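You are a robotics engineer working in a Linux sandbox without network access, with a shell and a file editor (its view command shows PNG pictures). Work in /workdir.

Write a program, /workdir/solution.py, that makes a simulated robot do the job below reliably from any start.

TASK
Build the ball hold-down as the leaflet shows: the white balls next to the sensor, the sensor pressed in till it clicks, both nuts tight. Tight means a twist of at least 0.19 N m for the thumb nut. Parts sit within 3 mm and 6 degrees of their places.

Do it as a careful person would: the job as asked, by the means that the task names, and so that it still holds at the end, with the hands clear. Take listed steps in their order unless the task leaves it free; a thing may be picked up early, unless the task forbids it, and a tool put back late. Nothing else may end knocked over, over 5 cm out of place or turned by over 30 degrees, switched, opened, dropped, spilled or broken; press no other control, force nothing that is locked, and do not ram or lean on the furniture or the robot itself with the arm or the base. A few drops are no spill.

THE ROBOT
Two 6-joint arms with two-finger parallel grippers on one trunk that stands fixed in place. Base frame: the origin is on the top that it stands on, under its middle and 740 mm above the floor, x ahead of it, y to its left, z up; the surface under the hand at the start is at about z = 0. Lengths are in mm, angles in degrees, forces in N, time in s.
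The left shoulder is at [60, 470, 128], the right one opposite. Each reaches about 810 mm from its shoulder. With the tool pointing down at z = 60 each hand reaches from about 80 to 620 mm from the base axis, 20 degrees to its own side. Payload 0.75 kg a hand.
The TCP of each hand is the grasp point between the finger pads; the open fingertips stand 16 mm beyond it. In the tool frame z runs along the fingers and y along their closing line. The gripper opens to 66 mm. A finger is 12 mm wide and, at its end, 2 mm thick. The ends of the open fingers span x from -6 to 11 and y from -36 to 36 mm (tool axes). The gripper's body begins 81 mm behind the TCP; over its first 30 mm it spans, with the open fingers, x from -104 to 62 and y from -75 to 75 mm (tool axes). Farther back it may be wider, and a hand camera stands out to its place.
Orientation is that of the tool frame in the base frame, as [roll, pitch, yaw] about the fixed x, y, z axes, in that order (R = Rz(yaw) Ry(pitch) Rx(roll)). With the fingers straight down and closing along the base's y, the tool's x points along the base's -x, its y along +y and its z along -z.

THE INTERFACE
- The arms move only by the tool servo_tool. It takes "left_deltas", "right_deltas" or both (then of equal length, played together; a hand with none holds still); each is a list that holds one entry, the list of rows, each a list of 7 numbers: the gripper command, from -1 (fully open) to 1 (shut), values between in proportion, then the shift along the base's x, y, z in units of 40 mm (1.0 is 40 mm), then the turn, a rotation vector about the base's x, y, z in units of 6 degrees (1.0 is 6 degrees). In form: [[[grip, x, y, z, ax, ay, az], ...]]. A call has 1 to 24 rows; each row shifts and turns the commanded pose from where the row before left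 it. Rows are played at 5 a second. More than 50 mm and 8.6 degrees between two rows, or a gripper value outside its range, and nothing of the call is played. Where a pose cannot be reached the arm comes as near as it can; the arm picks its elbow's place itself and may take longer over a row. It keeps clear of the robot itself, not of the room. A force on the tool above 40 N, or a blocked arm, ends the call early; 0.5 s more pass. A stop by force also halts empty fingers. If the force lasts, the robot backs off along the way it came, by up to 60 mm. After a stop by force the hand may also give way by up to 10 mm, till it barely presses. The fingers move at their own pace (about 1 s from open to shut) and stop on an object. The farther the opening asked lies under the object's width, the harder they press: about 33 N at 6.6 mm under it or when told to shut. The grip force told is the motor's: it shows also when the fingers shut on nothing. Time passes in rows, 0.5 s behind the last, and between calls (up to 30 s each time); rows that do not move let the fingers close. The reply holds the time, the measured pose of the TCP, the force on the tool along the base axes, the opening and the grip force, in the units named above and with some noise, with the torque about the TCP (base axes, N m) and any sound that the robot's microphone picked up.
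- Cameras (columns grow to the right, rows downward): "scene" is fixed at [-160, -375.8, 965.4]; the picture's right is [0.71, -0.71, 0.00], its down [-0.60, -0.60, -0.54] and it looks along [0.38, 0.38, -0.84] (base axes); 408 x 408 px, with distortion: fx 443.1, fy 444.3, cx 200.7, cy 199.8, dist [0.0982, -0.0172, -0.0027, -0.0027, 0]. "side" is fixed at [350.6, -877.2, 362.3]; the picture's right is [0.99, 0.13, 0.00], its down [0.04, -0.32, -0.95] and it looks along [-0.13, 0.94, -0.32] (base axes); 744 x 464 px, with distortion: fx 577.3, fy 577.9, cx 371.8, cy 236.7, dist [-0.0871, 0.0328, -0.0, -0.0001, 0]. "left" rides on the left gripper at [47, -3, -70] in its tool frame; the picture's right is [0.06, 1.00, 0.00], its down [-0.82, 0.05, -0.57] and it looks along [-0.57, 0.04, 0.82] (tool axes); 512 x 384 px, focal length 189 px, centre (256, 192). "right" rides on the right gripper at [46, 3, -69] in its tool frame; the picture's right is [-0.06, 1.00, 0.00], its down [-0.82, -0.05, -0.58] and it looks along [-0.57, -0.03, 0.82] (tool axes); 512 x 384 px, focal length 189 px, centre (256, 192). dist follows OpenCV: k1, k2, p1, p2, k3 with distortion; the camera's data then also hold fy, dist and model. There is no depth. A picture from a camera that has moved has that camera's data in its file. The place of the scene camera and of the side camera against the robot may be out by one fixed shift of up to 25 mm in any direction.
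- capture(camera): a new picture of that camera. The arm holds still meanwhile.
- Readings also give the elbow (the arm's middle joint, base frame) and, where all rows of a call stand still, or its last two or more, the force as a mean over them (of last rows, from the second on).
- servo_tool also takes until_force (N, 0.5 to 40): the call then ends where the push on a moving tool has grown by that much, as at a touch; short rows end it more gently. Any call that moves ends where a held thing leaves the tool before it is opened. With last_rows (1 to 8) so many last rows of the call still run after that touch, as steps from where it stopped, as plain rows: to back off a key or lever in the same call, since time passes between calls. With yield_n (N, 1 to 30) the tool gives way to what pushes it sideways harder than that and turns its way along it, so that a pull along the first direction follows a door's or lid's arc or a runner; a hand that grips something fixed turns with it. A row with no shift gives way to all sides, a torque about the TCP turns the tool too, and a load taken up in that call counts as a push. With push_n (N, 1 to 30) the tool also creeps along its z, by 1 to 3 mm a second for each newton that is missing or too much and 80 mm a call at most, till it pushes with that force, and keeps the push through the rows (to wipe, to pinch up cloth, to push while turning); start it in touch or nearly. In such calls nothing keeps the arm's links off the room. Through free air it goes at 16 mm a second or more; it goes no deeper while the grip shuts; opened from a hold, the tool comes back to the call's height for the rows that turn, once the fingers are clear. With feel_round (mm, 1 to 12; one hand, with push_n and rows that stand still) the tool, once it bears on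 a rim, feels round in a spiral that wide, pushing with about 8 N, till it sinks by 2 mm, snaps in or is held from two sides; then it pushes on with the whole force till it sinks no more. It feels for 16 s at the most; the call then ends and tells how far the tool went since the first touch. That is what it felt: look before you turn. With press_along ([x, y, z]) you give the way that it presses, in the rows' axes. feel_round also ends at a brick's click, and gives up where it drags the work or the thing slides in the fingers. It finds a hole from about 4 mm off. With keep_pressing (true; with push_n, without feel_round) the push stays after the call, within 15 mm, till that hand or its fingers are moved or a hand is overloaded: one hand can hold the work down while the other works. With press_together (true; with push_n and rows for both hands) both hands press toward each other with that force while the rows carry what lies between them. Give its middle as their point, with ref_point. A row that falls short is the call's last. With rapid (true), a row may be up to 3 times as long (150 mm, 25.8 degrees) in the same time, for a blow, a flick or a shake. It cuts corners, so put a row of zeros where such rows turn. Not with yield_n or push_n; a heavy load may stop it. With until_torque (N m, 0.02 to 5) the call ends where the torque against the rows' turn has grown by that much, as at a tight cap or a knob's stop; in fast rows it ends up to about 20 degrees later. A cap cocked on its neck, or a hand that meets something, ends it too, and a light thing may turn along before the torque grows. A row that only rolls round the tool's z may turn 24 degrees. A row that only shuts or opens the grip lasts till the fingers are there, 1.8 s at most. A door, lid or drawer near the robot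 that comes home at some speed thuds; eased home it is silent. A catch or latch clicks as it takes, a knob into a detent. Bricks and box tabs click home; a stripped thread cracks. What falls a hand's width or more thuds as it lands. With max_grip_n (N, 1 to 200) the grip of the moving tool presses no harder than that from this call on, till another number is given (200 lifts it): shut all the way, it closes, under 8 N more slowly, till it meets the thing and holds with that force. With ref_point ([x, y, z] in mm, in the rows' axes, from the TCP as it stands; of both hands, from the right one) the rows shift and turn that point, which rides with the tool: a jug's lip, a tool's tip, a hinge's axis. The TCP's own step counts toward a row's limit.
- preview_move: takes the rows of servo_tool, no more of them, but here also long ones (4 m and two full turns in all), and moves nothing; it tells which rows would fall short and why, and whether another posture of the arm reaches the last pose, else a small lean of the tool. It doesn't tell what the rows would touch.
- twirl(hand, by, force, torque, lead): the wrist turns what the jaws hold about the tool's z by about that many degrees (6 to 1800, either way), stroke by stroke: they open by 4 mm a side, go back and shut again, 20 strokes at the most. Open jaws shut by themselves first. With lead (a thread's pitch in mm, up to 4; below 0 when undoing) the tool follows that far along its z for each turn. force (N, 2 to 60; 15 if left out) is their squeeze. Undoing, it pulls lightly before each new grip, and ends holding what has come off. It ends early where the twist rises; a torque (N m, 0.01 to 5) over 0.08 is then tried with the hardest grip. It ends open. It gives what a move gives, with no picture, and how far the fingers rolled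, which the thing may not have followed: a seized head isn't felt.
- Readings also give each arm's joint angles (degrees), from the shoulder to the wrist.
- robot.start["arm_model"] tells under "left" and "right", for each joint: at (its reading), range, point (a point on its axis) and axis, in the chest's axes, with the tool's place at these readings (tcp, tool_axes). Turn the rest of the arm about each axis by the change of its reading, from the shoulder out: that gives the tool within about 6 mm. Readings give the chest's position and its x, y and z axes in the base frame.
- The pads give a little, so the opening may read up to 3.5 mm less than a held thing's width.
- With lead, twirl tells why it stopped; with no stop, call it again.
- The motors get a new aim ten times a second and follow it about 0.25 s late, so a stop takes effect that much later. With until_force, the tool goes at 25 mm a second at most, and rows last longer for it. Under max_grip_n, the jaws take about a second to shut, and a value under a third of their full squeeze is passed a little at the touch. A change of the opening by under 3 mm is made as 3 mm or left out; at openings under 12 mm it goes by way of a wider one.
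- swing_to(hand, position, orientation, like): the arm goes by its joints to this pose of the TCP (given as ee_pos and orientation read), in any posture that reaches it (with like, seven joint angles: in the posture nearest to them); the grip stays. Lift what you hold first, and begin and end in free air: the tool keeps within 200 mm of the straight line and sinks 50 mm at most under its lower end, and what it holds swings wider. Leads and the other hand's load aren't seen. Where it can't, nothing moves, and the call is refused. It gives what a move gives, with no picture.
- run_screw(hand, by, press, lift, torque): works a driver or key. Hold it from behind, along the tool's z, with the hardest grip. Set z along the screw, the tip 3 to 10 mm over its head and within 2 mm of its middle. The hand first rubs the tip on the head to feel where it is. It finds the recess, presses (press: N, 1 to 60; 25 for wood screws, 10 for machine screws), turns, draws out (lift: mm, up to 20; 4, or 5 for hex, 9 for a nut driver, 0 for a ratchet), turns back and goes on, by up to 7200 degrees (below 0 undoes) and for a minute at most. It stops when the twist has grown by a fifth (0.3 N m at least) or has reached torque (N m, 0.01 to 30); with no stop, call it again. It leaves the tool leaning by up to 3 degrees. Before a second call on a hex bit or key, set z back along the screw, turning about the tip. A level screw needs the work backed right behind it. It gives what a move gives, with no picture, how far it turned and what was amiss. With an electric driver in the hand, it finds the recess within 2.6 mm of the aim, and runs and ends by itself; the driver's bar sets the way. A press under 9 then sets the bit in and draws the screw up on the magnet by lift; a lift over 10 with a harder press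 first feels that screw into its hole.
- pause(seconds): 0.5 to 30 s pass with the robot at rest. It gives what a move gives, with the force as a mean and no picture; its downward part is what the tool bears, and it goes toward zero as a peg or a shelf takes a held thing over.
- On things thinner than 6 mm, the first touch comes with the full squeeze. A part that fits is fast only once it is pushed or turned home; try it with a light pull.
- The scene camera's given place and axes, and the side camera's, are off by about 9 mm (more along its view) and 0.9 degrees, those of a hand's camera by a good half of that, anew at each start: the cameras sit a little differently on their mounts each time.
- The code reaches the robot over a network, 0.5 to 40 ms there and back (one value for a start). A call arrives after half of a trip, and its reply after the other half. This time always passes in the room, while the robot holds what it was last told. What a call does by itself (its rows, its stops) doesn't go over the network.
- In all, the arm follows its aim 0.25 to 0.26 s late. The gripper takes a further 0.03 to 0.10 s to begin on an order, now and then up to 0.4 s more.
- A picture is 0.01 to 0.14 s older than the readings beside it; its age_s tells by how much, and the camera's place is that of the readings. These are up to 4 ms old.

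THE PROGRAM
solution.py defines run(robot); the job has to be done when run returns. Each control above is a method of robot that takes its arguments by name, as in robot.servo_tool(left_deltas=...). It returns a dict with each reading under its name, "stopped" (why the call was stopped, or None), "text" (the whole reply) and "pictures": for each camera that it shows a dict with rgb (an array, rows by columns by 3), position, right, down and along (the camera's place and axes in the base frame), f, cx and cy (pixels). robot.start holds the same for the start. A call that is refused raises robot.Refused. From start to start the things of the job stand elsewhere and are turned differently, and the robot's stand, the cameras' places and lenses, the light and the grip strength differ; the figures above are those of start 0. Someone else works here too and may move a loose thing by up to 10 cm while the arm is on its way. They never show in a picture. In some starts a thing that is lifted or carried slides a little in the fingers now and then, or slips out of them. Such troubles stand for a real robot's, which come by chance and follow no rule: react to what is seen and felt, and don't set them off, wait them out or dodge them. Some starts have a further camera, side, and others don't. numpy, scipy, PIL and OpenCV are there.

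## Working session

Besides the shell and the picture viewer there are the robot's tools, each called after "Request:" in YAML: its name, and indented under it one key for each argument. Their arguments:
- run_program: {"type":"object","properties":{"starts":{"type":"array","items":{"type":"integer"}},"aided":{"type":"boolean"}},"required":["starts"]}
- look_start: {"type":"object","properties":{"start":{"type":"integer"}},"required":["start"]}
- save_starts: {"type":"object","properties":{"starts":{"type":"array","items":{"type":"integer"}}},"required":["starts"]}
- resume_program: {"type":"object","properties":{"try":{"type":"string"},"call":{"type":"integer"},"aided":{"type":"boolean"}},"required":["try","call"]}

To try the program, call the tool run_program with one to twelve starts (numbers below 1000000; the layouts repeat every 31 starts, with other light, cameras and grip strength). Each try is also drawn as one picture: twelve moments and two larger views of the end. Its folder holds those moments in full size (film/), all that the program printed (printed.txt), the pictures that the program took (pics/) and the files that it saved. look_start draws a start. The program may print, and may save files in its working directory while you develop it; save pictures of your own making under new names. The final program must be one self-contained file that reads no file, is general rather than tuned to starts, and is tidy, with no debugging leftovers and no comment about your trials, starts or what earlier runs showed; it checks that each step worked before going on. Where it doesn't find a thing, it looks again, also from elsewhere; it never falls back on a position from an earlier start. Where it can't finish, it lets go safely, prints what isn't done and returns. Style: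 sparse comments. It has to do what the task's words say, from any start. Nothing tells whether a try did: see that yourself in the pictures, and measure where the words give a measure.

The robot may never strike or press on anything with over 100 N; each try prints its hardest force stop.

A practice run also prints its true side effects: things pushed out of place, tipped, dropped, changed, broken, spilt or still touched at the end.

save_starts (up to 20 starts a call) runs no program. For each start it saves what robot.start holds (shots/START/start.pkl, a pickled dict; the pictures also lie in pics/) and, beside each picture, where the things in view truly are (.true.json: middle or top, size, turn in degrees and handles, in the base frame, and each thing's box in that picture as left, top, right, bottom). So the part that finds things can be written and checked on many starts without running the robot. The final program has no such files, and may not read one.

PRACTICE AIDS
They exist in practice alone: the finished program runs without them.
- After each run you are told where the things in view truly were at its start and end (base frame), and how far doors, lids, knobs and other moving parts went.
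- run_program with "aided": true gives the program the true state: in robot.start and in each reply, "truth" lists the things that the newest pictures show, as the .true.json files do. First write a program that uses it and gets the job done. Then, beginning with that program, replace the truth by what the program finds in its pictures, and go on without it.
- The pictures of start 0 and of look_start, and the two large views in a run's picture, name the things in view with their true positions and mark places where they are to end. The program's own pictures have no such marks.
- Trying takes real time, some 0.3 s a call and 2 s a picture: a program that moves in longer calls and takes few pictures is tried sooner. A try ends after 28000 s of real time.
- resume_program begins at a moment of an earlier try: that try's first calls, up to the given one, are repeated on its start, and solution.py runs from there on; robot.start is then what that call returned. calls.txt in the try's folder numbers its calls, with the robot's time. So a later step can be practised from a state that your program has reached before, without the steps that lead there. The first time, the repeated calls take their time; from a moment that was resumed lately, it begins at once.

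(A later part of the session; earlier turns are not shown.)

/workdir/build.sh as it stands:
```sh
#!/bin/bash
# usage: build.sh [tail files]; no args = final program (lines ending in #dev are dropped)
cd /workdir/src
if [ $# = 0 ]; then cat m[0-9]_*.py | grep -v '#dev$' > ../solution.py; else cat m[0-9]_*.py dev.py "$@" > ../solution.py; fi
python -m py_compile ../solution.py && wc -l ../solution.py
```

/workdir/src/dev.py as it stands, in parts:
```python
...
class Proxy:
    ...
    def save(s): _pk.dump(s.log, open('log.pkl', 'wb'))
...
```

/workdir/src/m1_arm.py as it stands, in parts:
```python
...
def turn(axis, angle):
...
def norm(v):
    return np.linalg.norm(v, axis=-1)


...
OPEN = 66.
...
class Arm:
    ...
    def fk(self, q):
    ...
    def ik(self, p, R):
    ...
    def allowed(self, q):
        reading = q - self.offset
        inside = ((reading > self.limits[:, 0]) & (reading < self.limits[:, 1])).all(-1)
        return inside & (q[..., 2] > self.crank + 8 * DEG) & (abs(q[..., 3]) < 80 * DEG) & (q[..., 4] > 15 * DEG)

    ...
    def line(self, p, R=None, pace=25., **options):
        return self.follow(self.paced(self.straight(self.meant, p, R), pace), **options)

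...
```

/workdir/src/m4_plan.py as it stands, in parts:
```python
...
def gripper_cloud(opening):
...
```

```bash
cd /workdir/tools; cat > pv2.py <<'E'
from pv import *
B=[]
for x in rows:
    if x['trunk'] or not x['why'] or 'body' not in x['why']: continue
    a=r.arms[x['a']]; u=(x['ps'][0]-x['ps'][1])/10; p=x['ps'][x['k']-1]+u*min(x['short'],10); q=a.ik(p,x['R'])
    if a.allowed(q): B.append((a,q))
cloud=gripper_cloud(OPEN); print(len(B),len(cloud))
def local(a,q):
    p,R=a.fk(q); return (p+cloud@R.T-a.shoulder*[1,1,0])@turn(2,q[0]), (turn(1,q[1]+a.crank))[:,2]
im=np.full((900,1000,3),255,np.uint8)
for a,q in B:
    X,up=local(a,q)
    for P,c in zip(X,cloud):
        col=(255,0,0) if c[2]>-61 else (0,160,0) if c[0]>30 and abs(c[1])<30 and c[2]>-81 else (0,0,255) if c[2]==-81 else (0,0,0)
        cv2.circle(im,(int(norm(P[:2])*2),int(880-P[2]*2)),1,col,-1)
        d=P-[0,0,128]; t=d@up
        if t>0: cv2.circle(im,(500+int(norm(d-t*up)*2),int(880-t*2-256)),1,col,-1)
for k in range(0,500,100): cv2.line(im,(k,0),(k,900),(200,200,200)); cv2.line(im,(500+k,0),(500+k,900),(200,200,200)); cv2.line(im,(0,880-2*k),(1000,880-2*k),(200,200,200))
save('a.png',im)
pickle.dump([(a.name,q) for a,q in B],open('/workdir/v/bnd.pkl','wb'))
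E
python pv2.py
```

```text
121 237
```

View /workdir/v/a.png

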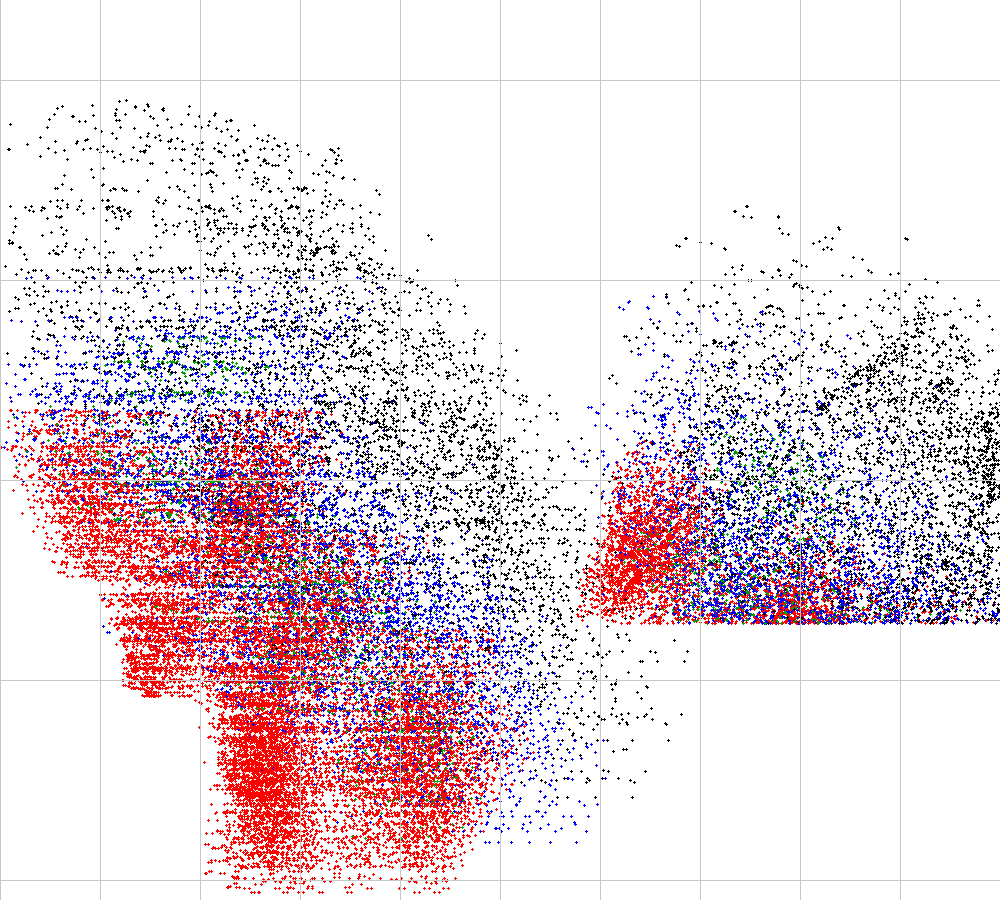

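```bash
cd /workdir; ./build.sh; wc -l src/m*.py solution.py; cat src/m1_arm.py
```

```text
1839 ../solution.py
   288 src/m1_arm.py
   315 src/m2_view.py
   288 src/m3_parts.py
   195 src/m4_plan.py
   125 src/m5_setup.py
   289 src/m6_handle.py
   364 src/m7_job.py
  1839 solution.py
  3703 total
"""Builds the ball hold-down: cups, steel balls, white balls, sensor, cover, nuts.

Lengths are in mm and angles in radians. Both arms are first calibrated on the
carrier; after that, every pose is a true pose in the base frame.
"""
from dataclasses import dataclass, replace
from functools import lru_cache, partial
from itertools import product

import cv2
import numpy as np
from scipy.ndimage import map_coordinates
from scipy.optimize import least_squares
from scipy.spatial.transform import Rotation

DEG = np.pi / 180
UP = np.array([0., 0., 1.])


class Trouble(Exception):
    """A step did not work out."""


class DeadEnd(Trouble):
    """Nothing could even be tried."""


# ---------------------------------------------------------------- geometry

def turn(axis, angle):
    angle = np.asarray(angle, float)
    i, j = (axis + 1) % 3, (axis + 2) % 3
    R = np.zeros(angle.shape + (3, 3))
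    R[..., axis, axis] = 1
    R[..., i, i] = R[..., j, j] = np.cos(angle)
    R[..., j, i] = np.sin(angle)
    R[..., i, j] = -R[..., j, i]
    return R


def exp_rot(w):
    return cv2.Rodrigues(np.asarray(w, float))[0]


def log_rot(R):
    return Rotation.from_matrix(R).as_rotvec()


def flip(R):
    return np.swapaxes(R, -1, -2)


def wrap(angle):
    return (angle + np.pi) % (2 * np.pi) - np.pi


def norm(v):
    return np.linalg.norm(v, axis=-1)


def at(xy, z):
    return np.array([xy[0], xy[1], z], float)


def ring(radius, z=0., count=24):
    a = np.arange(count) * 2 * np.pi / count
    return np.c_[radius * np.cos(a), radius * np.sin(a), np.full(count, float(z))]


def lattice(*axes):
    return np.stack(np.meshgrid(*axes, indexing="ij"), -1).reshape(-1, len(axes)).astype(float)


def attitude(yaw, tilt=0., side=0.):
    """Fingers down, the camera looking along yaw; tilt swings the fingers that way."""
    return turn(2, yaw) @ turn(0, side) @ turn(1, -np.asarray(tilt)) @ np.diag([-1., 1., -1.])


# ---------------------------------------------------------------- arms

FINGERTIP = 16.
OPEN = 66.
FRICTION = np.array([[.27, .19, .52, .13, .1, .33], [0, .48, 0, 0, 0, 0]]) * DEG
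SAG = np.array([[0, .2, .7, 0, -.35, 0], [0, .9, 0, 0, 0, 0]]) * DEG
TOOL_IN_WRIST = np.array([[0., 0., 1.], [0., 1., 0.], [-1., 0., 0.]])


class Arm:
    """One arm. q holds the true joint angles (readings plus offsets), command those that the motors
    were given, and meant those that the command stands for, once sag and slack are taken off."""
    lost = clicked = False

    def __init__(self, robot, name):
        self.robot, self.name = robot, name
        model = robot.start["arm_model"][name]
        points = np.array(model["point"], float)
        self.side = np.sign(points[1, 1])
        self.shoulder = points[1] + robot.start["chest position"]
        self.upper = norm(points[3] - points[1])
        self.fore = norm(points[5] - points[3])
        self.hand = norm(np.array(model["tcp"]) - points[5])
        self.crank = np.arccos((points[3, 2] - points[1, 2]) / self.upper) - model["at"][1] * DEG
        self.limits = np.delete(model["range"], 2, 0) * DEG + [4 * DEG, -4 * DEG]
        self.limits[2] = self.crank + 13 * DEG, 150 * DEG
        self.offset = np.zeros(6)
        self.slack = np.zeros(6)
        self.opening = OPEN
        self.mishaps = []
        self.note(robot.start)
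        self.meant = self.q
        square = Rotation.from_euler("xyz", np.round(robot.start[name + "_orientation"], -1), degrees=True)
        self.command = self.ik(self.fk(self.q - self.by_load(SAG, self.q))[0], square.as_matrix())

        picture = robot.start["pictures"][name]
        p, R = self.pose()
        self.drawn_mount = np.array([47.3, -2.83 * self.side, -70.]), R.T @ camera_axes(picture)
        self.camera_bias = picture["position"] - p - R @ self.drawn_mount[0]
        self.mount = self.drawn_mount

    def fk(self, q):
        q = np.moveaxis(np.asarray(q, float), -1, 0)
        waist = turn(2, q[0])
        upper = waist @ turn(1, q[1] + self.crank)
        fore = waist @ turn(1, q[1] + q[2] - np.pi / 2)
        hand = fore @ turn(0, q[3]) @ turn(1, q[4]) @ turn(0, q[5])
        p = self.shoulder + self.upper * upper[..., 2] + self.fore * fore[..., 0] + self.hand * hand[..., 0]
        return p, hand @ TOOL_IN_WRIST

    def ik(self, p, R):
        w = p - self.hand * R[..., 2] - self.shoulder
        waist = np.arctan2(w[..., 1], w[..., 0])
        cosine = (norm(w) ** 2 - self.upper ** 2 - self.fore ** 2) / (2 * self.upper * self.fore)
        bend = np.arccos(np.clip(cosine, -1, 1))
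        lean = np.arctan2(norm(w[..., :2]), w[..., 2]) - np.arctan2(
            self.fore * np.sin(bend), self.upper + self.fore * np.cos(bend))
        M = flip(turn(2, waist) @ turn(1, lean + bend - np.pi / 2)) @ R @ TOOL_IN_WRIST.T
        return np.stack([waist, lean - self.crank, bend + self.crank, np.arctan2(M[..., 1, 0], -M[..., 2, 0]),
                         np.arccos(np.clip(M[..., 0, 0], -1, 1)), np.arctan2(M[..., 0, 1], M[..., 0, 2])], -1)

    def allowed(self, q):
        reading = q - self.offset
        inside = ((reading > self.limits[:, 0]) & (reading < self.limits[:, 1])).all(-1)
        return inside & (q[..., 2] > self.crank + 8 * DEG) & (abs(q[..., 3]) < 80 * DEG) & (q[..., 4] > 15 * DEG)

    def pose(self):
        return self.fk(self.q)

    def bearing(self, p):
        return np.arctan2(p[1] - self.shoulder[1], p[0] - self.shoulder[0])

    def note(self, reply):
        self.reply = reply
        R = Rotation.from_euler("xyz", reply[self.name + "_orientation"], degrees=True).as_matrix()
        self.q = self.ik(np.array(reply[self.name + "_ee_pos"], float), R) + self.offset
        self.width = reply[self.name + "_gripper_width"]
        self.force = np.array(reply[self.name + "_wrist_force"], float)  #dev
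        self.clicked |= any(word in str(reply.get("heard")) for word in ("snap", "click"))
        self.twist = -np.array(reply[self.name + "_ft_torque"], float) @ R[:, 2]

    def recalibrate(self, x):
        self.q, self.meant = self.q - self.offset + x[:6], self.meant - self.offset + x[:6]
        self.offset = x[:6].copy()
        self.mount = self.drawn_mount[0] + x[6:9], self.drawn_mount[1] @ exp_rot(x[9:12])

    def by_load(self, table, q):
        load = np.sin(q[..., 1] + self.crank) + .6 * np.sin(q[..., 1] + q[..., 2])
        return table[0] + table[1] * load[..., None]

    def send(self, aims, **options):
        """Plays the steps between the given commanded joint angles. Tells whether they all ran."""
        aims = np.array(aims) - self.by_load(SAG, np.array(aims))
        aims += self.command - aims[0]
        p, R = self.fk(aims)
        steps = np.c_[np.diff(p, axis=0) / 40, log_rot(R[1:] @ flip(R[:-1])) / (6 * DEG)]
        rows = np.c_[np.full(len(steps), 1 - 2 * self.opening / OPEN), steps].tolist()
        for i in range(0, len(rows), 24):
            self.note(self.robot.servo_tool(**{self.name + "_deltas": [rows[i:i + 24]]}, **options))
            if self.reply["stopped"] or "out of reach" in self.reply["text"]:
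                self.rebase()
                return False
        self.command = aims[-1]
        return True

    def rebase(self):
        """After a stop the motors hold the pose that they have; the next free move tells their command."""
        self.meant, self.slack, self.lost = self.q, np.zeros(6), True
        self.command = self.q - self.offset - self.by_load(SAG, self.q)

    def follow(self, path, touching=False, **options):
        """Runs through joint angles, leading each joint by the play that its friction gives it.

        In free air, the next move makes up for most of what this one falls short by.
        """
        resting = (abs(np.array(path) - self.meant) <= .03 * DEG).all(0)
        aims, last, slack = [self.meant + self.slack], self.meant, np.where(resting, 0, self.slack)
        for q, band in zip(path, self.by_load(FRICTION, np.array(path))):
            moving = abs(q - last) > .03 * DEG
            slack = np.where(moving, np.sign(q - last) * band, slack)
            last = np.where(moving, q, last)
            aims.append(last + slack)
        if not self.send(aims + aims[-1:], **options):
            return False
        self.slack = slack
        self.meant = last if touching else self.q - np.clip(.4 * (self.q - last), -.3 * DEG, .3 * DEG)
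        if self.lost and not touching and len(path) > 5:
            self.command, self.lost = self.q - self.offset - self.by_load(SAG, self.q) + slack, False
        return True

    def paced(self, path, pace=36.):
        """Spaces a dense path into rows that start and end gently."""
        p, R = self.fk(path)
        cost = np.maximum(norm(np.diff(p, axis=0)) / pace, norm(log_rot(R[1:] @ flip(R[:-1]))) / (min(6.5, pace / 2) * DEG))
        length = np.r_[0, np.cumsum(cost + 1e-9)]
        count = int(np.ceil(length[-1] + (1 if length[-1] > .5 else 0)))
        speed = np.minimum(1, np.minimum(np.arange(count) + 1, count - np.arange(count)) / 2)
        marks = np.cumsum(speed) / speed.sum() * length[-1]
        return np.array([np.interp(marks, length, path[:, j]) for j in range(6)]).T

    def straight(self, start, p, R=None):
        p0, R0 = self.fk(start)
        w = np.zeros(3) if R is None else log_rot(R @ R0.T)
        t = np.linspace(0, 1, 16)[:, None]
        path = self.ik(p0 + t * (p - p0), Rotation.from_rotvec(t * w).as_matrix() @ R0)
        path[:, 5] = np.unwrap(path[:, 5])
        return path

    def line(self, p, R=None, pace=25., **options):
        return self.follow(self.paced(self.straight(self.meant, p, R), pace), **options)

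    def point(self, local):
        p, R = self.pose()
        return p + R @ local

    def reach(self, p, R, tolerance=2., pace=25.):
        """Goes straight to a pose and corrects what the joints fall short by. Tells whether it got near."""
        free = self.line(p, R, pace)
        for attempt in range(6):
            here = self.pose()[0]
            if not free or norm(here - p) < tolerance + .4 * attempt:
                break
            free = self.follow([self.ik(p, R)]) and (norm(here - p) < 5 or norm(self.pose()[0] - here) > 1)
        return free and norm(self.pose()[0] - p) < tolerance + 3

    def swung(self, q, local, target):
        """The joint angles with which the wrist alone brings a point of the tool over the target."""
        p, R = self.fk(q + np.vstack([np.zeros(6), np.eye(6)[3:5] * 1e-3]))
        spots = (p + R @ local)[:, :2]
        return q + np.r_[0, 0, 0, np.linalg.solve((spots[1:] - spots[0]).T * 1e3, target[:2] - spots[0]), 0]

    def aim(self, local, target, tolerance=.7):
        for _ in range(5):
            if norm((self.point(local) - target)[:2]) < tolerance:
                break
            self.follow([np.r_[self.meant[:3], self.swung(self.q, local, target)[3:5], self.meant[5]]])

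    def grip(self, opening, **options):
        self.opening = opening
        self.send([self.q] * 2, **options)

    def holds(self, kind):
        return abs(self.width - WIDTH[kind] + 1.5) < 4

    def roll(self, angle, pace=22., holding=False, **options):
        """Turns the last joint alone. Tells whether it got there."""
        count = int(np.ceil(abs(angle - self.meant[5]) / (pace * DEG) + 1e-6))
        aims = [np.r_[self.meant[:5], roll] for roll in np.linspace(self.meant[5], angle, count + 1)]
        if not self.send([self.meant + self.slack] + aims, **options):
            return False
        self.meant, self.slack = aims[-1] if holding else np.r_[self.q[:5], angle], np.zeros(6)
        return True

    def press(self, push):
        still = [[1 - 2 * self.opening / OPEN] + [0.] * 6] * 6
        self.note(self.robot.servo_tool(**{self.name + "_deltas": [still]}, push_n=push, press_along=[0, 0, -1]))
        self.rebase()

    def view_of(self, picture):
        R = camera_axes(picture) @ self.drawn_mount[1].T
        reading = self.ik(picture["position"] - self.camera_bias - R @ self.drawn_mount[0], R)
        return View(picture, self, reading)

    def capture(self):
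        return self.view_of(self.robot.capture(camera=self.name)["pictures"][self.name])


def camera_axes(picture):
    return Rotation.from_matrix(np.array([picture["right"], picture["down"], picture["along"]]).T).as_matrix()
```

```bash
cd /workdir; cat src/m3_parts.py
```

```text
# ---------------------------------------------------------------- the parts

BALL_RADIUS, ON_TRAY = 12.5, 23.
MIRRORED_RIM = .6
BALLS = ("steel", "white")
NAMES = {"cup": "cup", "steel": "steel ball", "white": "white ball", "sensor": "sensor", "cover": "cover", "nut": "nut"}
WIDTH = {"cup": 39.7, "steel": 25., "white": 25., "nut": 25.7, "sensor": 25.8, "cover": 14.}


def drum(radius, bottom, top):
    return np.vstack([ring(radius, bottom, 48), ring(radius, top, 48)])


# Outlines in each part's own frame: z up as it is built in, the origin where it is gripped.
OUTLINES = {"cup": [drum(19.85, -5, 5), ring(12.9, 5, 48)],
            "nut": [drum(12.22, -3, 7), ring(3.3, 7, 24)],
            "sensor": [np.vstack([drum(13, -9.5, 8.1), ring(11.3, 9.8, 48)]), ring(5.7, 9.8, 32)],
            "cover": [np.vstack([lattice([-30, 30], [-4.8, 4.8], [-10, 9.8]), lattice([-27.8, 27.8], [-4.8, 4.8], [12]),
                                 lattice([-27.8, 27.8], [-7, 7], [-10, 9.8])]),
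                      np.vstack([rectangle(106, 42, -15), rectangle(106, 42, -10)])]}
NOSE = drum(9.5, -28, -10)
HEIGHT = {"cup": 17., "nut": 7., "sensor": 28., "cover": 15., "steel": BALL_RADIUS, "white": BALL_RADIUS}
BULK = {"cup": np.vstack([ring(20, 5, 12), ring(20, -5, 12), ring(15.5, -17, 12)]),
        "nut": np.vstack([ring(13, 7, 8), ring(13, -3, 8), ring(8, -7, 8)]),
        "sensor": np.vstack([ring(13, 10, 8), ring(13, -10, 8), ring(9, -28, 6)]),
        "cover": np.vstack([rectangle(106, 42, -15), rectangle(80, 20, -15), rectangle(50, 1, -15)]),
        **dict.fromkeys(BALLS, lattice(*[[-9, 9]] * 3))}
LYING, LYING_HEIGHT = turn(1, -np.pi / 2), 13.


@dataclass(eq=False)
class Thing:
    """A part with its pose. A sensor that lies has its nose along its yaw."""
    kind: str
    p: np.ndarray
    R: np.ndarray
    score: float = 0.
    trust: int = 1
    seen_from: float = np.inf

    @property
    def upright(self):
        return self.R[2, 2] > .9

    @property
    def yaw(self):
        axis = self.R[:, 0] if self.upright else -self.R[:, 2]
        return np.arctan2(axis[1], axis[0])

    def world(self, local):
        return self.p + np.asarray(local, float) @ self.R.T

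    def placed(self, frame):
        return Thing(self.kind, frame.world(self.p), turn(2, frame.yaw) @ self.R)

    def posts(self):
        if self.kind == "cover":
            return ([(p, 9, p[2] + 12) for p in self.world(lattice([-24, -12, 0, 12, 24], [0], [0]))] +
                    [(p, 23, p[2]) for p in self.world(lattice(np.linspace(-85, 85, 6), [-21, 21], [-11]))])
        if self.kind == "sensor" and not self.upright:
            return [(self.p, 16, 26), (self.world([0, 0, -19]), 12, 22)]
        radius, above = {"cup": (20, 5), "nut": (13, 7), "sensor": (13, 10)}.get(self.kind, (12.5, 12.5))
        return [(self.p, radius, self.p[2] + above)]


def facing_ring(view, p, radius, count=24):
    across = np.linalg.svd((p - view.C)[None])[2][[1, 2, 0]]
    return p + ring(radius, 0, count) @ across


def outline_of(view, kind, p, R):
    if kind in BALLS:
        radius = BALL_RADIUS - MIRRORED_RIM * (kind == "steel")
        shrink = (radius / norm(p - view.C)) ** 2
        return [view.project(facing_ring(view, p - shrink * (p - view.C), radius * np.sqrt(1 - shrink), 48))]
    outlines = [view.project(p + outline @ R.T) for outline in OUTLINES[kind]]
    if kind == "sensor" and (view.C - p) @ R[:, 2] < .5 * norm(view.C - p):
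        outlines[1][:] = np.nan
    return outlines


def features_of(view, kind):
    """For each of a part's outlines, an image that is higher inside it and the least fall at its edge."""
    if kind == "cup":
        return [(-view.red, .05), (view.red, .05)]
    if kind == "nut":
        return [(np.minimum(view.warm, .3), .04), (-view.light, .04)]
    if kind == "sensor":
        return [(view.red, .1), (-view.light, .1)]
    if kind == "white":
        return [(view.light, .1)]
    if kind == "steel":
        return [(-cv2.morphologyEx(view.light, cv2.MORPH_OPEN, disc(3.5, 1)) - view.warm, .04)]
    return [(-np.maximum(view.light, .6), .06), (view.light, .03)]


def outside_of(corners, margin=1.5):
    """A test for the pixels that lie clear of the hull of these ones."""
    hull = cv2.convexHull(np.nan_to_num(corners).astype(np.float32))
    return lambda uv: np.array([cv2.pointPolygonTest(hull, tuple(p), True) < -margin for p in uv.tolist()], bool)


def fit_thing(view, thing, posed, prior, spans, outlines=2):
    """The thing as posed(x) fits it to the picture, and that fit."""
    nose_first = thing.kind == "sensor" and (view.C - thing.p) @ thing.R[:, 2] < 0
    fit = fit_outlines(view, lambda x: outline_of(view, thing.kind, *posed(x)), features_of(view, thing.kind)[:outlines],
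                       prior, spans, [outside_of(view.project(thing.world(NOSE)))] if nose_first else [])
    p, R = posed(fit.x)
    return Thing(thing.kind, p, R, fit.support, seen_from=norm(p - view.C)), fit


def fit_standing(view, thing, spans=(6, 4, 2.5, 1.5), height=.01, outlines=2):
    return fit_thing(view, thing, lambda x: (thing.p + x[:3], turn(2, x[3]) @ thing.R), [6, 6, height, .3], spans, outlines)


def peaks(chart, X, least, apart):
    top = (chart > least) & (chart == cv2.dilate(chart, np.ones((apart, apart), np.uint8)))
    return X[top][np.argsort(-chart[top])]


def disc(radius, step):
    r = np.arange(-int(radius / step), int(radius / step) + 1) * step
    return (np.hypot(r[:, None], r) <= radius).astype(np.uint8)


def ends_show(view, sensor):
    """Above zero where the picture has the streaky steel nose, or the cap's dark dot, as this lying pose has them."""
    out = (view.C - sensor.p) @ sensor.R
    angles, depths = lattice(np.arctan2(out[1], out[0]) + np.linspace(-1.1, 1.1, 9), np.arange(-26, -11, 2)).T
    nose = sensor.world(np.c_[9 * np.cos(angles), 9 * np.sin(angles), depths])
    clear = outside_of(view.project(sensor.world(OUTLINES["sensor"][0])), 1)
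    nose = nose[view.sees(nose) & (out[2] < 0 or clear(view.project(nose)))]
    signs = [-1.]
    if len(nose) > 8:
        signs.append(np.log(view.read(view.light, nose) + .1).std() - 2 * (view.read(view.warm, nose) > .3).mean() - .14)
    if out[2] > .3 * norm(out):
        dot, cap = (np.median(view.read(view.light, sensor.world(ring(radius, 9.8)))) for radius in (3.5, 8.5))
        signs.append(.35 - .5 * dot / (cap + .01))
    return max(signs)


def end_for_end(thing):
    return replace(thing, R=turn(2, np.pi) @ thing.R)


def looks_like(view, thing):
    """Checks the colours inside a fitted outline."""
    def round_it(image, *radii):
        return np.concatenate([view.read(image, facing_ring(view, thing.p, r)) for r in radii])

    light, warm = round_it(view.light, 4, 7, 9), round_it(view.warm, 4, 7, 9)
    if thing.kind == "cup":
        return np.percentile(view.read(view.warm, thing.world(ring(16.5, 5))), 75) < -.2
    if thing.kind == "white":
        outside = np.median(round_it(view.light, 16))
        return np.percentile(light, 15) > 1.25 * outside and abs(np.median(warm)) < .13
    if thing.kind == "steel":
        rim, outside = np.percentile(round_it(view.light, 9.5, 10.5), 35), np.median(round_it(view.light, 17))
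        gleam = round_it(view.light, 0, 1.5, 3, 4.5, 6).max()
        return .2 < rim < .85 * outside and gleam > 1.5 * rim and abs(np.median(warm)) < .13 and light.mean() < 1.3 and outside > .6
    if thing.kind == "nut":
        face, hole = thing.world(ring(8, 7)), view.read(view.light, thing.world(ring(1, 7))).min()
        return np.percentile(view.read(view.warm, face), 25) > .2 and hole < .9 * np.median(view.read(view.light, face))
    if thing.kind == "sensor" and thing.upright:
        face, dot = thing.world(ring(8.5, 9.8)), np.median(view.read(view.light, thing.world(ring(4, 9.8))))
        return np.percentile(view.read(view.warm, face), 25) > .3 and dot < .6 * np.median(view.read(view.light, face))
    if thing.kind == "sensor":
        back = thing.world(lattice([12], [-5, 0, 5], [-6, -3, 0, 3, 6]))
        yellow = (view.read(view.warm, back) > .31) & (view.read(view.light, back) > .9)
        return yellow.mean() > .5 and ends_show(view, thing) > max(0., ends_show(view, end_for_end(thing)))
    pane = thing.world(rectangle(60, 34, -12))
    pane = view.read(view.light, pane[view.sees(pane)])
    bar = view.read(view.light, thing.world(lattice([-20, -10, 0, 10, 20], [-4, 0, 4], [-6, 0, 6])))
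    return np.percentile(bar, 60) < .6 and len(pane) > 8 and np.percentile(pane, 30) > .7


def sensor_guesses(view, p):
    """A yellow body at p: standing, or lying with the nose where the picture is not bare table."""
    rough = blur(abs(view.light - cv2.medianBlur(np.clip(view.light * 90, 0, 255).astype(np.uint8), 31) / np.float32(90)), 1)
    rough *= view.warm < .25
    nose = lattice([-5, 0, 5], [-6, -3, 0, 3, 6], [-24, -21, -18, -15])
    lying = [Thing("sensor", p, turn(2, yaw) @ LYING) for yaw in np.arange(0, 360, 10) * DEG]
    best = max(lying, key=lambda thing: view.read(rough, thing.world(nose)).mean())
    return [best, end_for_end(best), Thing("sensor", view.ground(view.project(p), HEIGHT["sensor"]), np.eye(3))]


def guesses(view, usable):
    """Rough poses of what might be parts."""
    step, reach = 2., min(1.25 * view.C[2], 420)
    X = grid(view.C[0] + [-reach, reach] * np.ones(2), view.C[1] + [-reach, reach] * np.ones(2), 13, step)
    (light, seen), (warm, _) = view.chart(view.light, X), view.chart(view.warm, X)
    seen &= (view.slant(X) < 1.25) & usable(X)

    def spread(chart, size):
        return blur((chart * seen).astype(np.float32), size / step) / (blur(seen.astype(np.float32), size / step) + .02)

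    def at_height(p, z):
        return view.ground(view.project(p), z)

    r = norm(lattice(*[np.arange(-28, 29, step)] * 2))
    rim = weights([((r > 14) & (r < 20), 1.), (r < 11, -.6), ((r > 22) & (r < 28), -.4)])
    blue = cv2.filter2D(np.clip(-view.chart(view.red, X)[0], 0, .8) * seen, -1, rim) * (spread(warm, 10) < -.15)
    found = [Thing("cup", at_height(p, 22) - 5 * UP, np.eye(3)) for p in peaks(blue, X, .1, 11)]
    found += [Thing("white", p, np.eye(3)) for p in
              peaks((spread(light * (abs(warm) < .15), 6) - spread(light, 20)) * seen, X, .2, 9)]
    gleam = (spread(light, 1.5) - spread(light, 6)) * (spread(np.minimum(light, 1), 7) < .95 * spread(np.minimum(light, 1.2), 25))
    found += [Thing("steel", p, np.eye(3)) for p in peaks(gleam * seen * (abs(spread(warm, 3)) < .15), X, .05, 5)]

    for p in peaks((spread(warm, 7) - .7 * spread(warm, 22)) * seen, X, .12, 7):
        found += [Thing("nut", at_height(p, 12) - 5 * UP, np.eye(3))]
        if view.read(view.warm, facing_ring(view, p, 5)).mean() > .4:
            found += sensor_guesses(view, p)

    dark = cv2.morphologyEx(((light < .55) & (abs(warm) < .2) & seen).astype(np.uint8), cv2.MORPH_CLOSE, disc(4, step))
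    dark = cv2.morphologyEx(dark, cv2.MORPH_OPEN, disc(3, step))
    count, labels = cv2.connectedComponents(dark)
    for points in (X[labels == i][:, :2] for i in range(1, count)):
        if 450 < len(points) * step ** 2 < 3200:
            middle, sides, angle = cv2.minAreaRect(points.astype(np.float32))
            if 50 < max(sides) < 100:
                found.append(Thing("cover", at_height(at(middle, 13), 15), turn(2, (angle + 90 * (sides[1] > sides[0])) * DEG)))
    return found


def settled(view, ball, tray):
    """The ball, moved along its line of sight onto the tray or the table."""
    uv = view.project(ball.p)
    raised = tray and (abs(tray.local(view.ground(uv, 18.))[:2]) < TRAY + 5).all()
    return replace(ball, p=view.ground(uv, ON_TRAY if raised else BALL_RADIUS))


def detect(view, usable, known, tray):
    """The loose parts in a picture."""
    things = []
    for guess in guesses(view, usable) + [t for t in known if view.sees(t.p) and view.slant(t.p) < 1.25 and usable(t.p)]:
        if guess.kind in BALLS:
            guess = settled(view, fit_standing(view, settled(view, guess, tray), (8, 5, 3))[0], tray)
        thing, fit = fit_standing(view, guess, height=.01 if guess.kind in BALLS else 2.)
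        least = .75 if thing.kind == "sensor" else .6
        if fit.seen[0] > .55 * fit.total[0] and fit.support > least and looks_like(view, thing):
            things.append(replace(thing, p=view.ground(view.project(thing.p), guess.p[2])))
    kept = []
    for thing in sorted(things, key=lambda t: t.score + .2 * (t.kind == "sensor"), reverse=True):
        apart = [norm(view.ground(view.project(X), thing.p[2]) - thing.p) for k in kept
                 for X in ([k.p, k.world([0, 0, -19])] if k.kind == "sensor" else [k.p])]
        if min(apart, default=99) > 16:
            kept.append(thing)
    return kept


def locate_carrier(view, carrier, fitted, held, least):
    """The carrier as this picture shows it, as a Thing, or None if it is not near the given frame."""
    marks = [thing for thing in fitted if thing.kind in ("cup", "sensor", "cover")]
    covers = [thing for thing in marks if thing.kind == "cover"]
    empty = [i for i, hole in enumerate(HOLES) if all(norm((thing.p - hole)[:2]) > 5 for thing in marks)]
    edge = np.vstack([PLATE[0]] + [cover.world(OUTLINES["cover"][1]) for cover in covers])
    parts = [edge, BRACKET] + [PLATE[1 + i] for i in empty] + [t.world(OUTLINES[t.kind][0]) for t in marks]
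    features = [(view.light, .05)] + [(-view.light, .05)] * (1 + len(empty))
    features += [(blur(-view.red, .8), .02) if covers and t.kind == "cup" else features_of(view, t.kind)[0] for t in marks]
    screens = [outside_of(view.project(carrier.world(cover.world(OUTLINES["cover"][0] * .8))), 0) for cover in covers]
    if held:
        p, R = view.tool
        solid = OUTLINES["cover"][0] if held.kind == "cover" else BULK[held.kind]
        screens.append(outside_of(view.project(p + held.world(solid) @ R.T), 5))

    def placed(x):
        return Thing("carrier", carrier.origin + x[:3], turn(2, carrier.yaw + x[3]))

    fit = fit_outlines(view, lambda x: [view.project(placed(x).world(part)) for part in parts], features,
                       [4, 4, 1.5, .03], (10, 6, 3, 2.2), screens)
    mark("plate", x=fit.x, support=fit.support, matched=fit.matched, seen=fit.seen)  #dev
    plain = fit.support > least and fit.matched.sum() > 60
    return replace(placed(fit.x), score=fit.matched.sum() * fit.support) if plain else None


def sits_there(view, part):
    """Whether the picture shows a built-in part at this pose."""
    if part.kind in BALLS:
        inside = np.vstack([facing_ring(view, part.p + 4 * UP, radius) for radius in (1, 2.5, 4, 5.5)])
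        middle, bright = np.percentile(view.read(view.light + .7 * view.red, inside), [50, 75])
        mark("sits", kind=part.kind, middle=middle, bright=bright)  #dev
        return view.sees(inside).all() and bright > .42 and (middle > 1.3) == (part.kind == "white")
    found, fit = fit_standing(view, part, (8, 5, 3, 2, 1.5), 2.5, 1 if part.kind == "cover" else 2)
    off = at(view.ground(view.project(found.p), part.p[2]), found.p[2]) - part.p
    mark("sits", kind=part.kind, off=off, support=fit.support, exposure=fit.exposure)  #dev
    proud = 6 if part.kind in ("cover", "nut") else 3
    return fit.support > .5 and fit.exposure > .3 and norm(off[:2]) < 3.5 and -7 < off[2] < proud
```

```bash
cd /workdir; cat src/m4_plan.py
```

```text
# ---------------------------------------------------------------- keeping clear

LEAFLET_HALF_WIDTH, LEAFLET_SLOPE = 225., .3
TABLE = grid((-40, 580), (-560, 560), TRAY_TOP, CHART_STEP)
FAR_CORNER = grid((520, 720), (430, 520), 0, CHART_STEP)
BOX_MIDDLE, BOX_HALF, BOX_TOP = 470., 125., 90.


def gripper_cloud(opening):
    points = []
    for depth in (0, 6, 13, 22, 32, 44, 58, 76):
        for y in np.linspace(opening / 2, opening / 2 + 2.5 + .5 * depth, 2 if depth < 30 else 4):
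            for x in np.linspace(-4 - .17 * depth, 9 + .2 * depth, 2 if depth < 13 else 3):
                points += [[x, y, FINGERTIP - depth], [x, -y, FINGERTIP - depth]]
    camera = lattice([40, 62], [-22, 0, 22], [-80, -62])
    body = lattice(np.linspace(-104, 62, 7), np.linspace(-75, 75, 7), [-81])
    back = lattice(np.linspace(-120, 62, 6), [-70, -25, 25, 70], [-120, -155])
    back = back[(abs(back[:, 1]) > 50) | (back[:, 0] < -100) | (back[:, 0] > 50)]
    return np.vstack([points, camera, body, back, ring(45, -215, 8)])


def post_distance(X, xy, radius, top):
    return np.hypot(np.maximum(norm(X[..., :2] - xy[:2]) - radius, 0), np.maximum(X[..., 2] - top, 0))


def block_distance(X, frame, half_length, half_width, top):
    flat = np.maximum(abs(frame.local(X)[..., :2]) - [half_length, half_width], 0)
    return np.hypot(norm(flat), np.maximum(X[..., 2] - top, 0))


def trunk_distance(X):
    lean = np.clip(X[..., 2] - 130, 0, None) * .3
    pole = np.hypot(X[..., 0] + lean, X[..., 1]) - 24
    posts = (0, 53, 46), (0, 42, 112), (470, 80, 150), (-470, 80, 150)
    return np.min([pole] + [post_distance(X, np.array([60 * (y != 0), y]), r, top) for y, r, top in posts], axis=0)


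def leaflet_distance(X, leaflet):
    x, y, z = np.moveaxis(leaflet.local(X), -1, 0)
    gaps = np.stack([(LEAFLET_SLOPE * z - x) * .95, abs(y) - LEAFLET_HALF_WIDTH, z - 380], -1)
    return np.where((gaps > 0).any(-1), norm(np.maximum(gaps, 0)), gaps.max(-1))


class Room:
    """What stands on the table, as far as it is known."""

    def __init__(self):
        self.leaflet = Frame(np.array([400., 0., 0.]), 0.)
        self.carrier = None
        self.tray = None
        self.box_fronts = {1: 520., -1: 520.}
        self.brown = np.zeros(TABLE.shape[:2], np.float32)
        self.things = []
        self.fitted = []

    def distance(self, X, ignore=()):
        """The least distance from each set of points (the last axis but one) to anything."""
        flat = X.reshape(-1, 3)
        d = np.minimum(trunk_distance(flat), leaflet_distance(flat, self.leaflet))
        for side, front in self.box_fronts.items():
            box = Frame(np.array([front + BOX_HALF, side * BOX_MIDDLE, 0]))
            d = np.minimum(d, block_distance(flat, box, BOX_HALF, BOX_HALF, BOX_TOP))
        low = flat[:, 2] < 110
        near = flat[low]
        if len(near):
            gaps = [d[low]] + [near[:, 2]] * ("table" not in ignore)
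            posts = [post for thing in self.things if thing not in ignore for post in thing.posts()]
            if self.carrier and "plate" not in ignore:
                gaps.append(block_distance(near, self.carrier, 106, 53, PLATE_TOP))
                gaps.append(block_distance(near, Frame(self.carrier.world(SOCKET), self.carrier.yaw), 19, 17, PLATE_TOP))
            if self.carrier and "studs" not in ignore:
                posts += [(stud, r, top) for stud in self.carrier.world(STUDS) for r, top in ((8, 39), (3, STUD_TOP))]
            if "fitted" not in ignore:
                posts += [post for thing in self.fitted for post in thing.placed(self.carrier).posts()]
            if self.tray and "tray" not in ignore:
                gaps.append(block_distance(near, self.tray, *TRAY, TRAY_TOP))
            lower, upper = near.min(0)[:2] - 60, near.max(0)[:2] + 60
            gaps += [post_distance(near, *post) for post in posts if ((post[0][:2] > lower) & (post[0][:2] < upper)).all()]
            d[low] = np.min(gaps, axis=0)
        return d.reshape(X.shape[:-1]).min(-1)

    def clearance(self, arm, q, cloud, ignore=()):
        """How near the arm comes to anything. What is ignored is so only for the fingertips."""
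        p, R = arm.fk(q)
        X = p[..., None, :] + cloud @ flip(R)
        wrist = p - arm.hand * R[..., 2]
        elbow = arm.shoulder + arm.upper * (turn(2, q[..., 0]) @ turn(1, q[..., 1] + arm.crank))[..., 2]
        forearm = wrist[..., None, :] + np.linspace(0, .6, 5)[:, None] * (elbow - wrist)[..., None, :]
        tips = cloud[:, 2] > -30
        return np.minimum(np.minimum(self.distance(X[..., tips, :], ignore), self.distance(X[..., ~tips, :]) - 3),
                          self.distance(forearm) - 40)

    def route(self, arm, goal, cloud, margin=22.):
        """A path through the joints' space that lifts or draws in as much as it needs to."""
        t = np.linspace(0, 1, 33)[:, None]
        ends = self.clearance(arm, np.array([arm.q, goal]), cloud)
        wanted = np.minimum(margin, np.minimum(ends[0] - 2 + 100 * t[:, 0], ends[1] - 2 + 100 * (1 - t[:, 0])))
        best = -np.inf, None
        for shoulder, elbow in ((0, 0), (-5, 0), (-10, 0), (-18, 5), (-25, 25), (-32, 15), (-40, 45), (-15, -10)):
            bump = np.clip(np.minimum(t, 1 - t) * 4, 0, 1)
            progress = np.clip((t - .12) / .76, 0, 1) if shoulder else t
            lift = np.array([0, shoulder, elbow, 0, -(shoulder + elbow) / 2, 0]) * DEG
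            path = arm.meant + progress * (goal - arm.meant) + np.sin(bump * np.pi / 2) * lift
            span = np.sort([arm.q, goal], axis=0)
            path = np.clip(path, np.minimum(arm.limits[:, 0] + arm.offset, span[0]),
                           np.maximum(arm.limits[:, 1] + arm.offset, span[1]))
            shortfall = (self.clearance(arm, path, cloud) - wanted).min()
            if shortfall > best[0]:
                best = shortfall, path
            if shortfall >= 0:
                break
        if best[0] < 6 - margin:
            raise Trouble("no clear way for the %s arm" % arm.name)
        return best[1]

    def open_table(self, view):
        """A test for the places where this view can show loose parts."""
        def usable(X):
            C, local = self.leaflet.local(view.C), self.leaflet.local(X)
            ahead, behind = LEAFLET_SLOPE * C[2] - C[0], local[..., 0] - LEAFLET_SLOPE * local[..., 2] + 8
            share = ahead / np.maximum(ahead + behind, 1)
            screened = (behind > 0) & (abs(C[1] + share * (local[..., 1] - C[1])) < LEAFLET_HALF_WIDTH)
            covered = np.zeros(X.shape[:-1], bool)
            for z in (0, PLATE_TOP):
                x, y, _ = np.moveaxis(self.carrier.local(view.C + (X - view.C) * (view.C[2] - z) / (view.C[2] - X[..., 2:])), -1, 0)
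                covered |= ((abs(x) < 112) & (abs(y) < 59)) | ((abs(x - 128) < 23) & (abs(y) < 23))
            bases = np.min([norm(X[..., :2] - [60, y]) - 75 for y in (-470, 470)] + [norm(X[..., :2]) - 58], axis=0)
            on_table = (X[..., 0] > -110) & (X[..., 0] < 680) & (abs(X[..., 1]) < 640)
            return on_table & ~screened & ~covered & (bases > 0)
        return usable

    def follow_carrier(self, view, held=None, reach=25.):
        """The carrier as this picture shows it, or None if it is not within reach of where it was."""
        seen = reach <= 25 and locate_carrier(view, self.carrier, self.fitted, held, .62)
        if not seen:
            rough = spot_plate(view)[1]
            frames = [Frame(frame.world([shift, 0, 0]), frame.yaw) for shift in range(-56, 57, 14)
                      for frame in ([self.carrier, rough.facing(self.carrier.yaw)] if rough else [self.carrier])]
            fits = [locate_carrier(view, frame, self.fitted, held, .45) for frame in frames
                    if norm(frame.origin - self.carrier.origin) < reach]
            seen = max(filter(None, fits), key=lambda fit: fit.score, default=None)
        if seen:
            self.carrier = Frame(at(seen.p, PLATE_TOP), seen.yaw)
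        return seen

    def forget(self, thing):
        self.things = [other for other in self.things if other is not thing]

    def on_tray(self, p):
        return bool(self.tray) and bool((abs(self.tray.local(p)[:2]) < TRAY).all())

    def follow_tray(self, view):
        (top, seen), (foot, _) = view.chart(view.warm, TABLE), view.chart(view.warm, TABLE * [1, 1, 0])
        seen &= self.open_table(view)(TABLE) & (view.slant(TABLE) < 1.3)
        change = .6 * seen * ((np.minimum(top, foot) > .2) - self.brown)
        self.brown += change
        if abs(change).sum() > 40:
            score, frame = best_match(self.brown, TABLE, tray_pattern, np.arange(0, 180, 3) * DEG)
            self.tray = Frame(at(frame.origin, 0), frame.yaw) if score > .2 else None

    def follow_boxes(self, view):
        """The table's far corners count as taken up by boxes, from where the bare table is seen to end."""
        for side in self.box_fronts:
            X = FAR_CORNER * [1, side, 1]
            (light, seen), (warm, _) = view.chart(view.light, X), view.chart(view.warm, X)
            seen &= view.slant(X) < 2.2
            bare = (seen & (abs(warm) < .12) & (light < 1.3)).sum(1) > .7 * np.maximum(seen.sum(1), X.shape[1] / 2)
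            self.box_fronts[side] = max(self.box_fronts[side], X[0, 0, 0] + CHART_STEP * (np.cumprod(bare).sum() - 2))

    def update(self, view):
        """Brings the loose parts in line with a picture."""
        usable = self.open_table(view)
        self.follow_tray(view)
        self.follow_boxes(view)
        found = detect(view, usable, self.things, self.tray)

        def plain(X):
            return view.sees(X) & (view.slant(X) < 1.1) & usable(X)

        def apart(a, b):
            return norm(view.ground(view.project(b.p), a.p[2]) - a.p) if a.kind == b.kind else np.inf

        for known in list(self.things):
            match = min(found, key=lambda thing: apart(known, thing), default=None)
            if match and apart(known, match) < 18:
                found.remove(match)
                known.trust = min(known.trust + 1, 3)
                if match.seen_from < 1.3 * known.seen_from or apart(known, match) > 8:
                    known.p, known.R, known.seen_from = match.p, match.R, match.seen_from
            elif plain(known.p + ring(20)).all():
                known.trust -= 1
                if known.trust <= 0:
                    self.things.remove(known)
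        self.things += found
```

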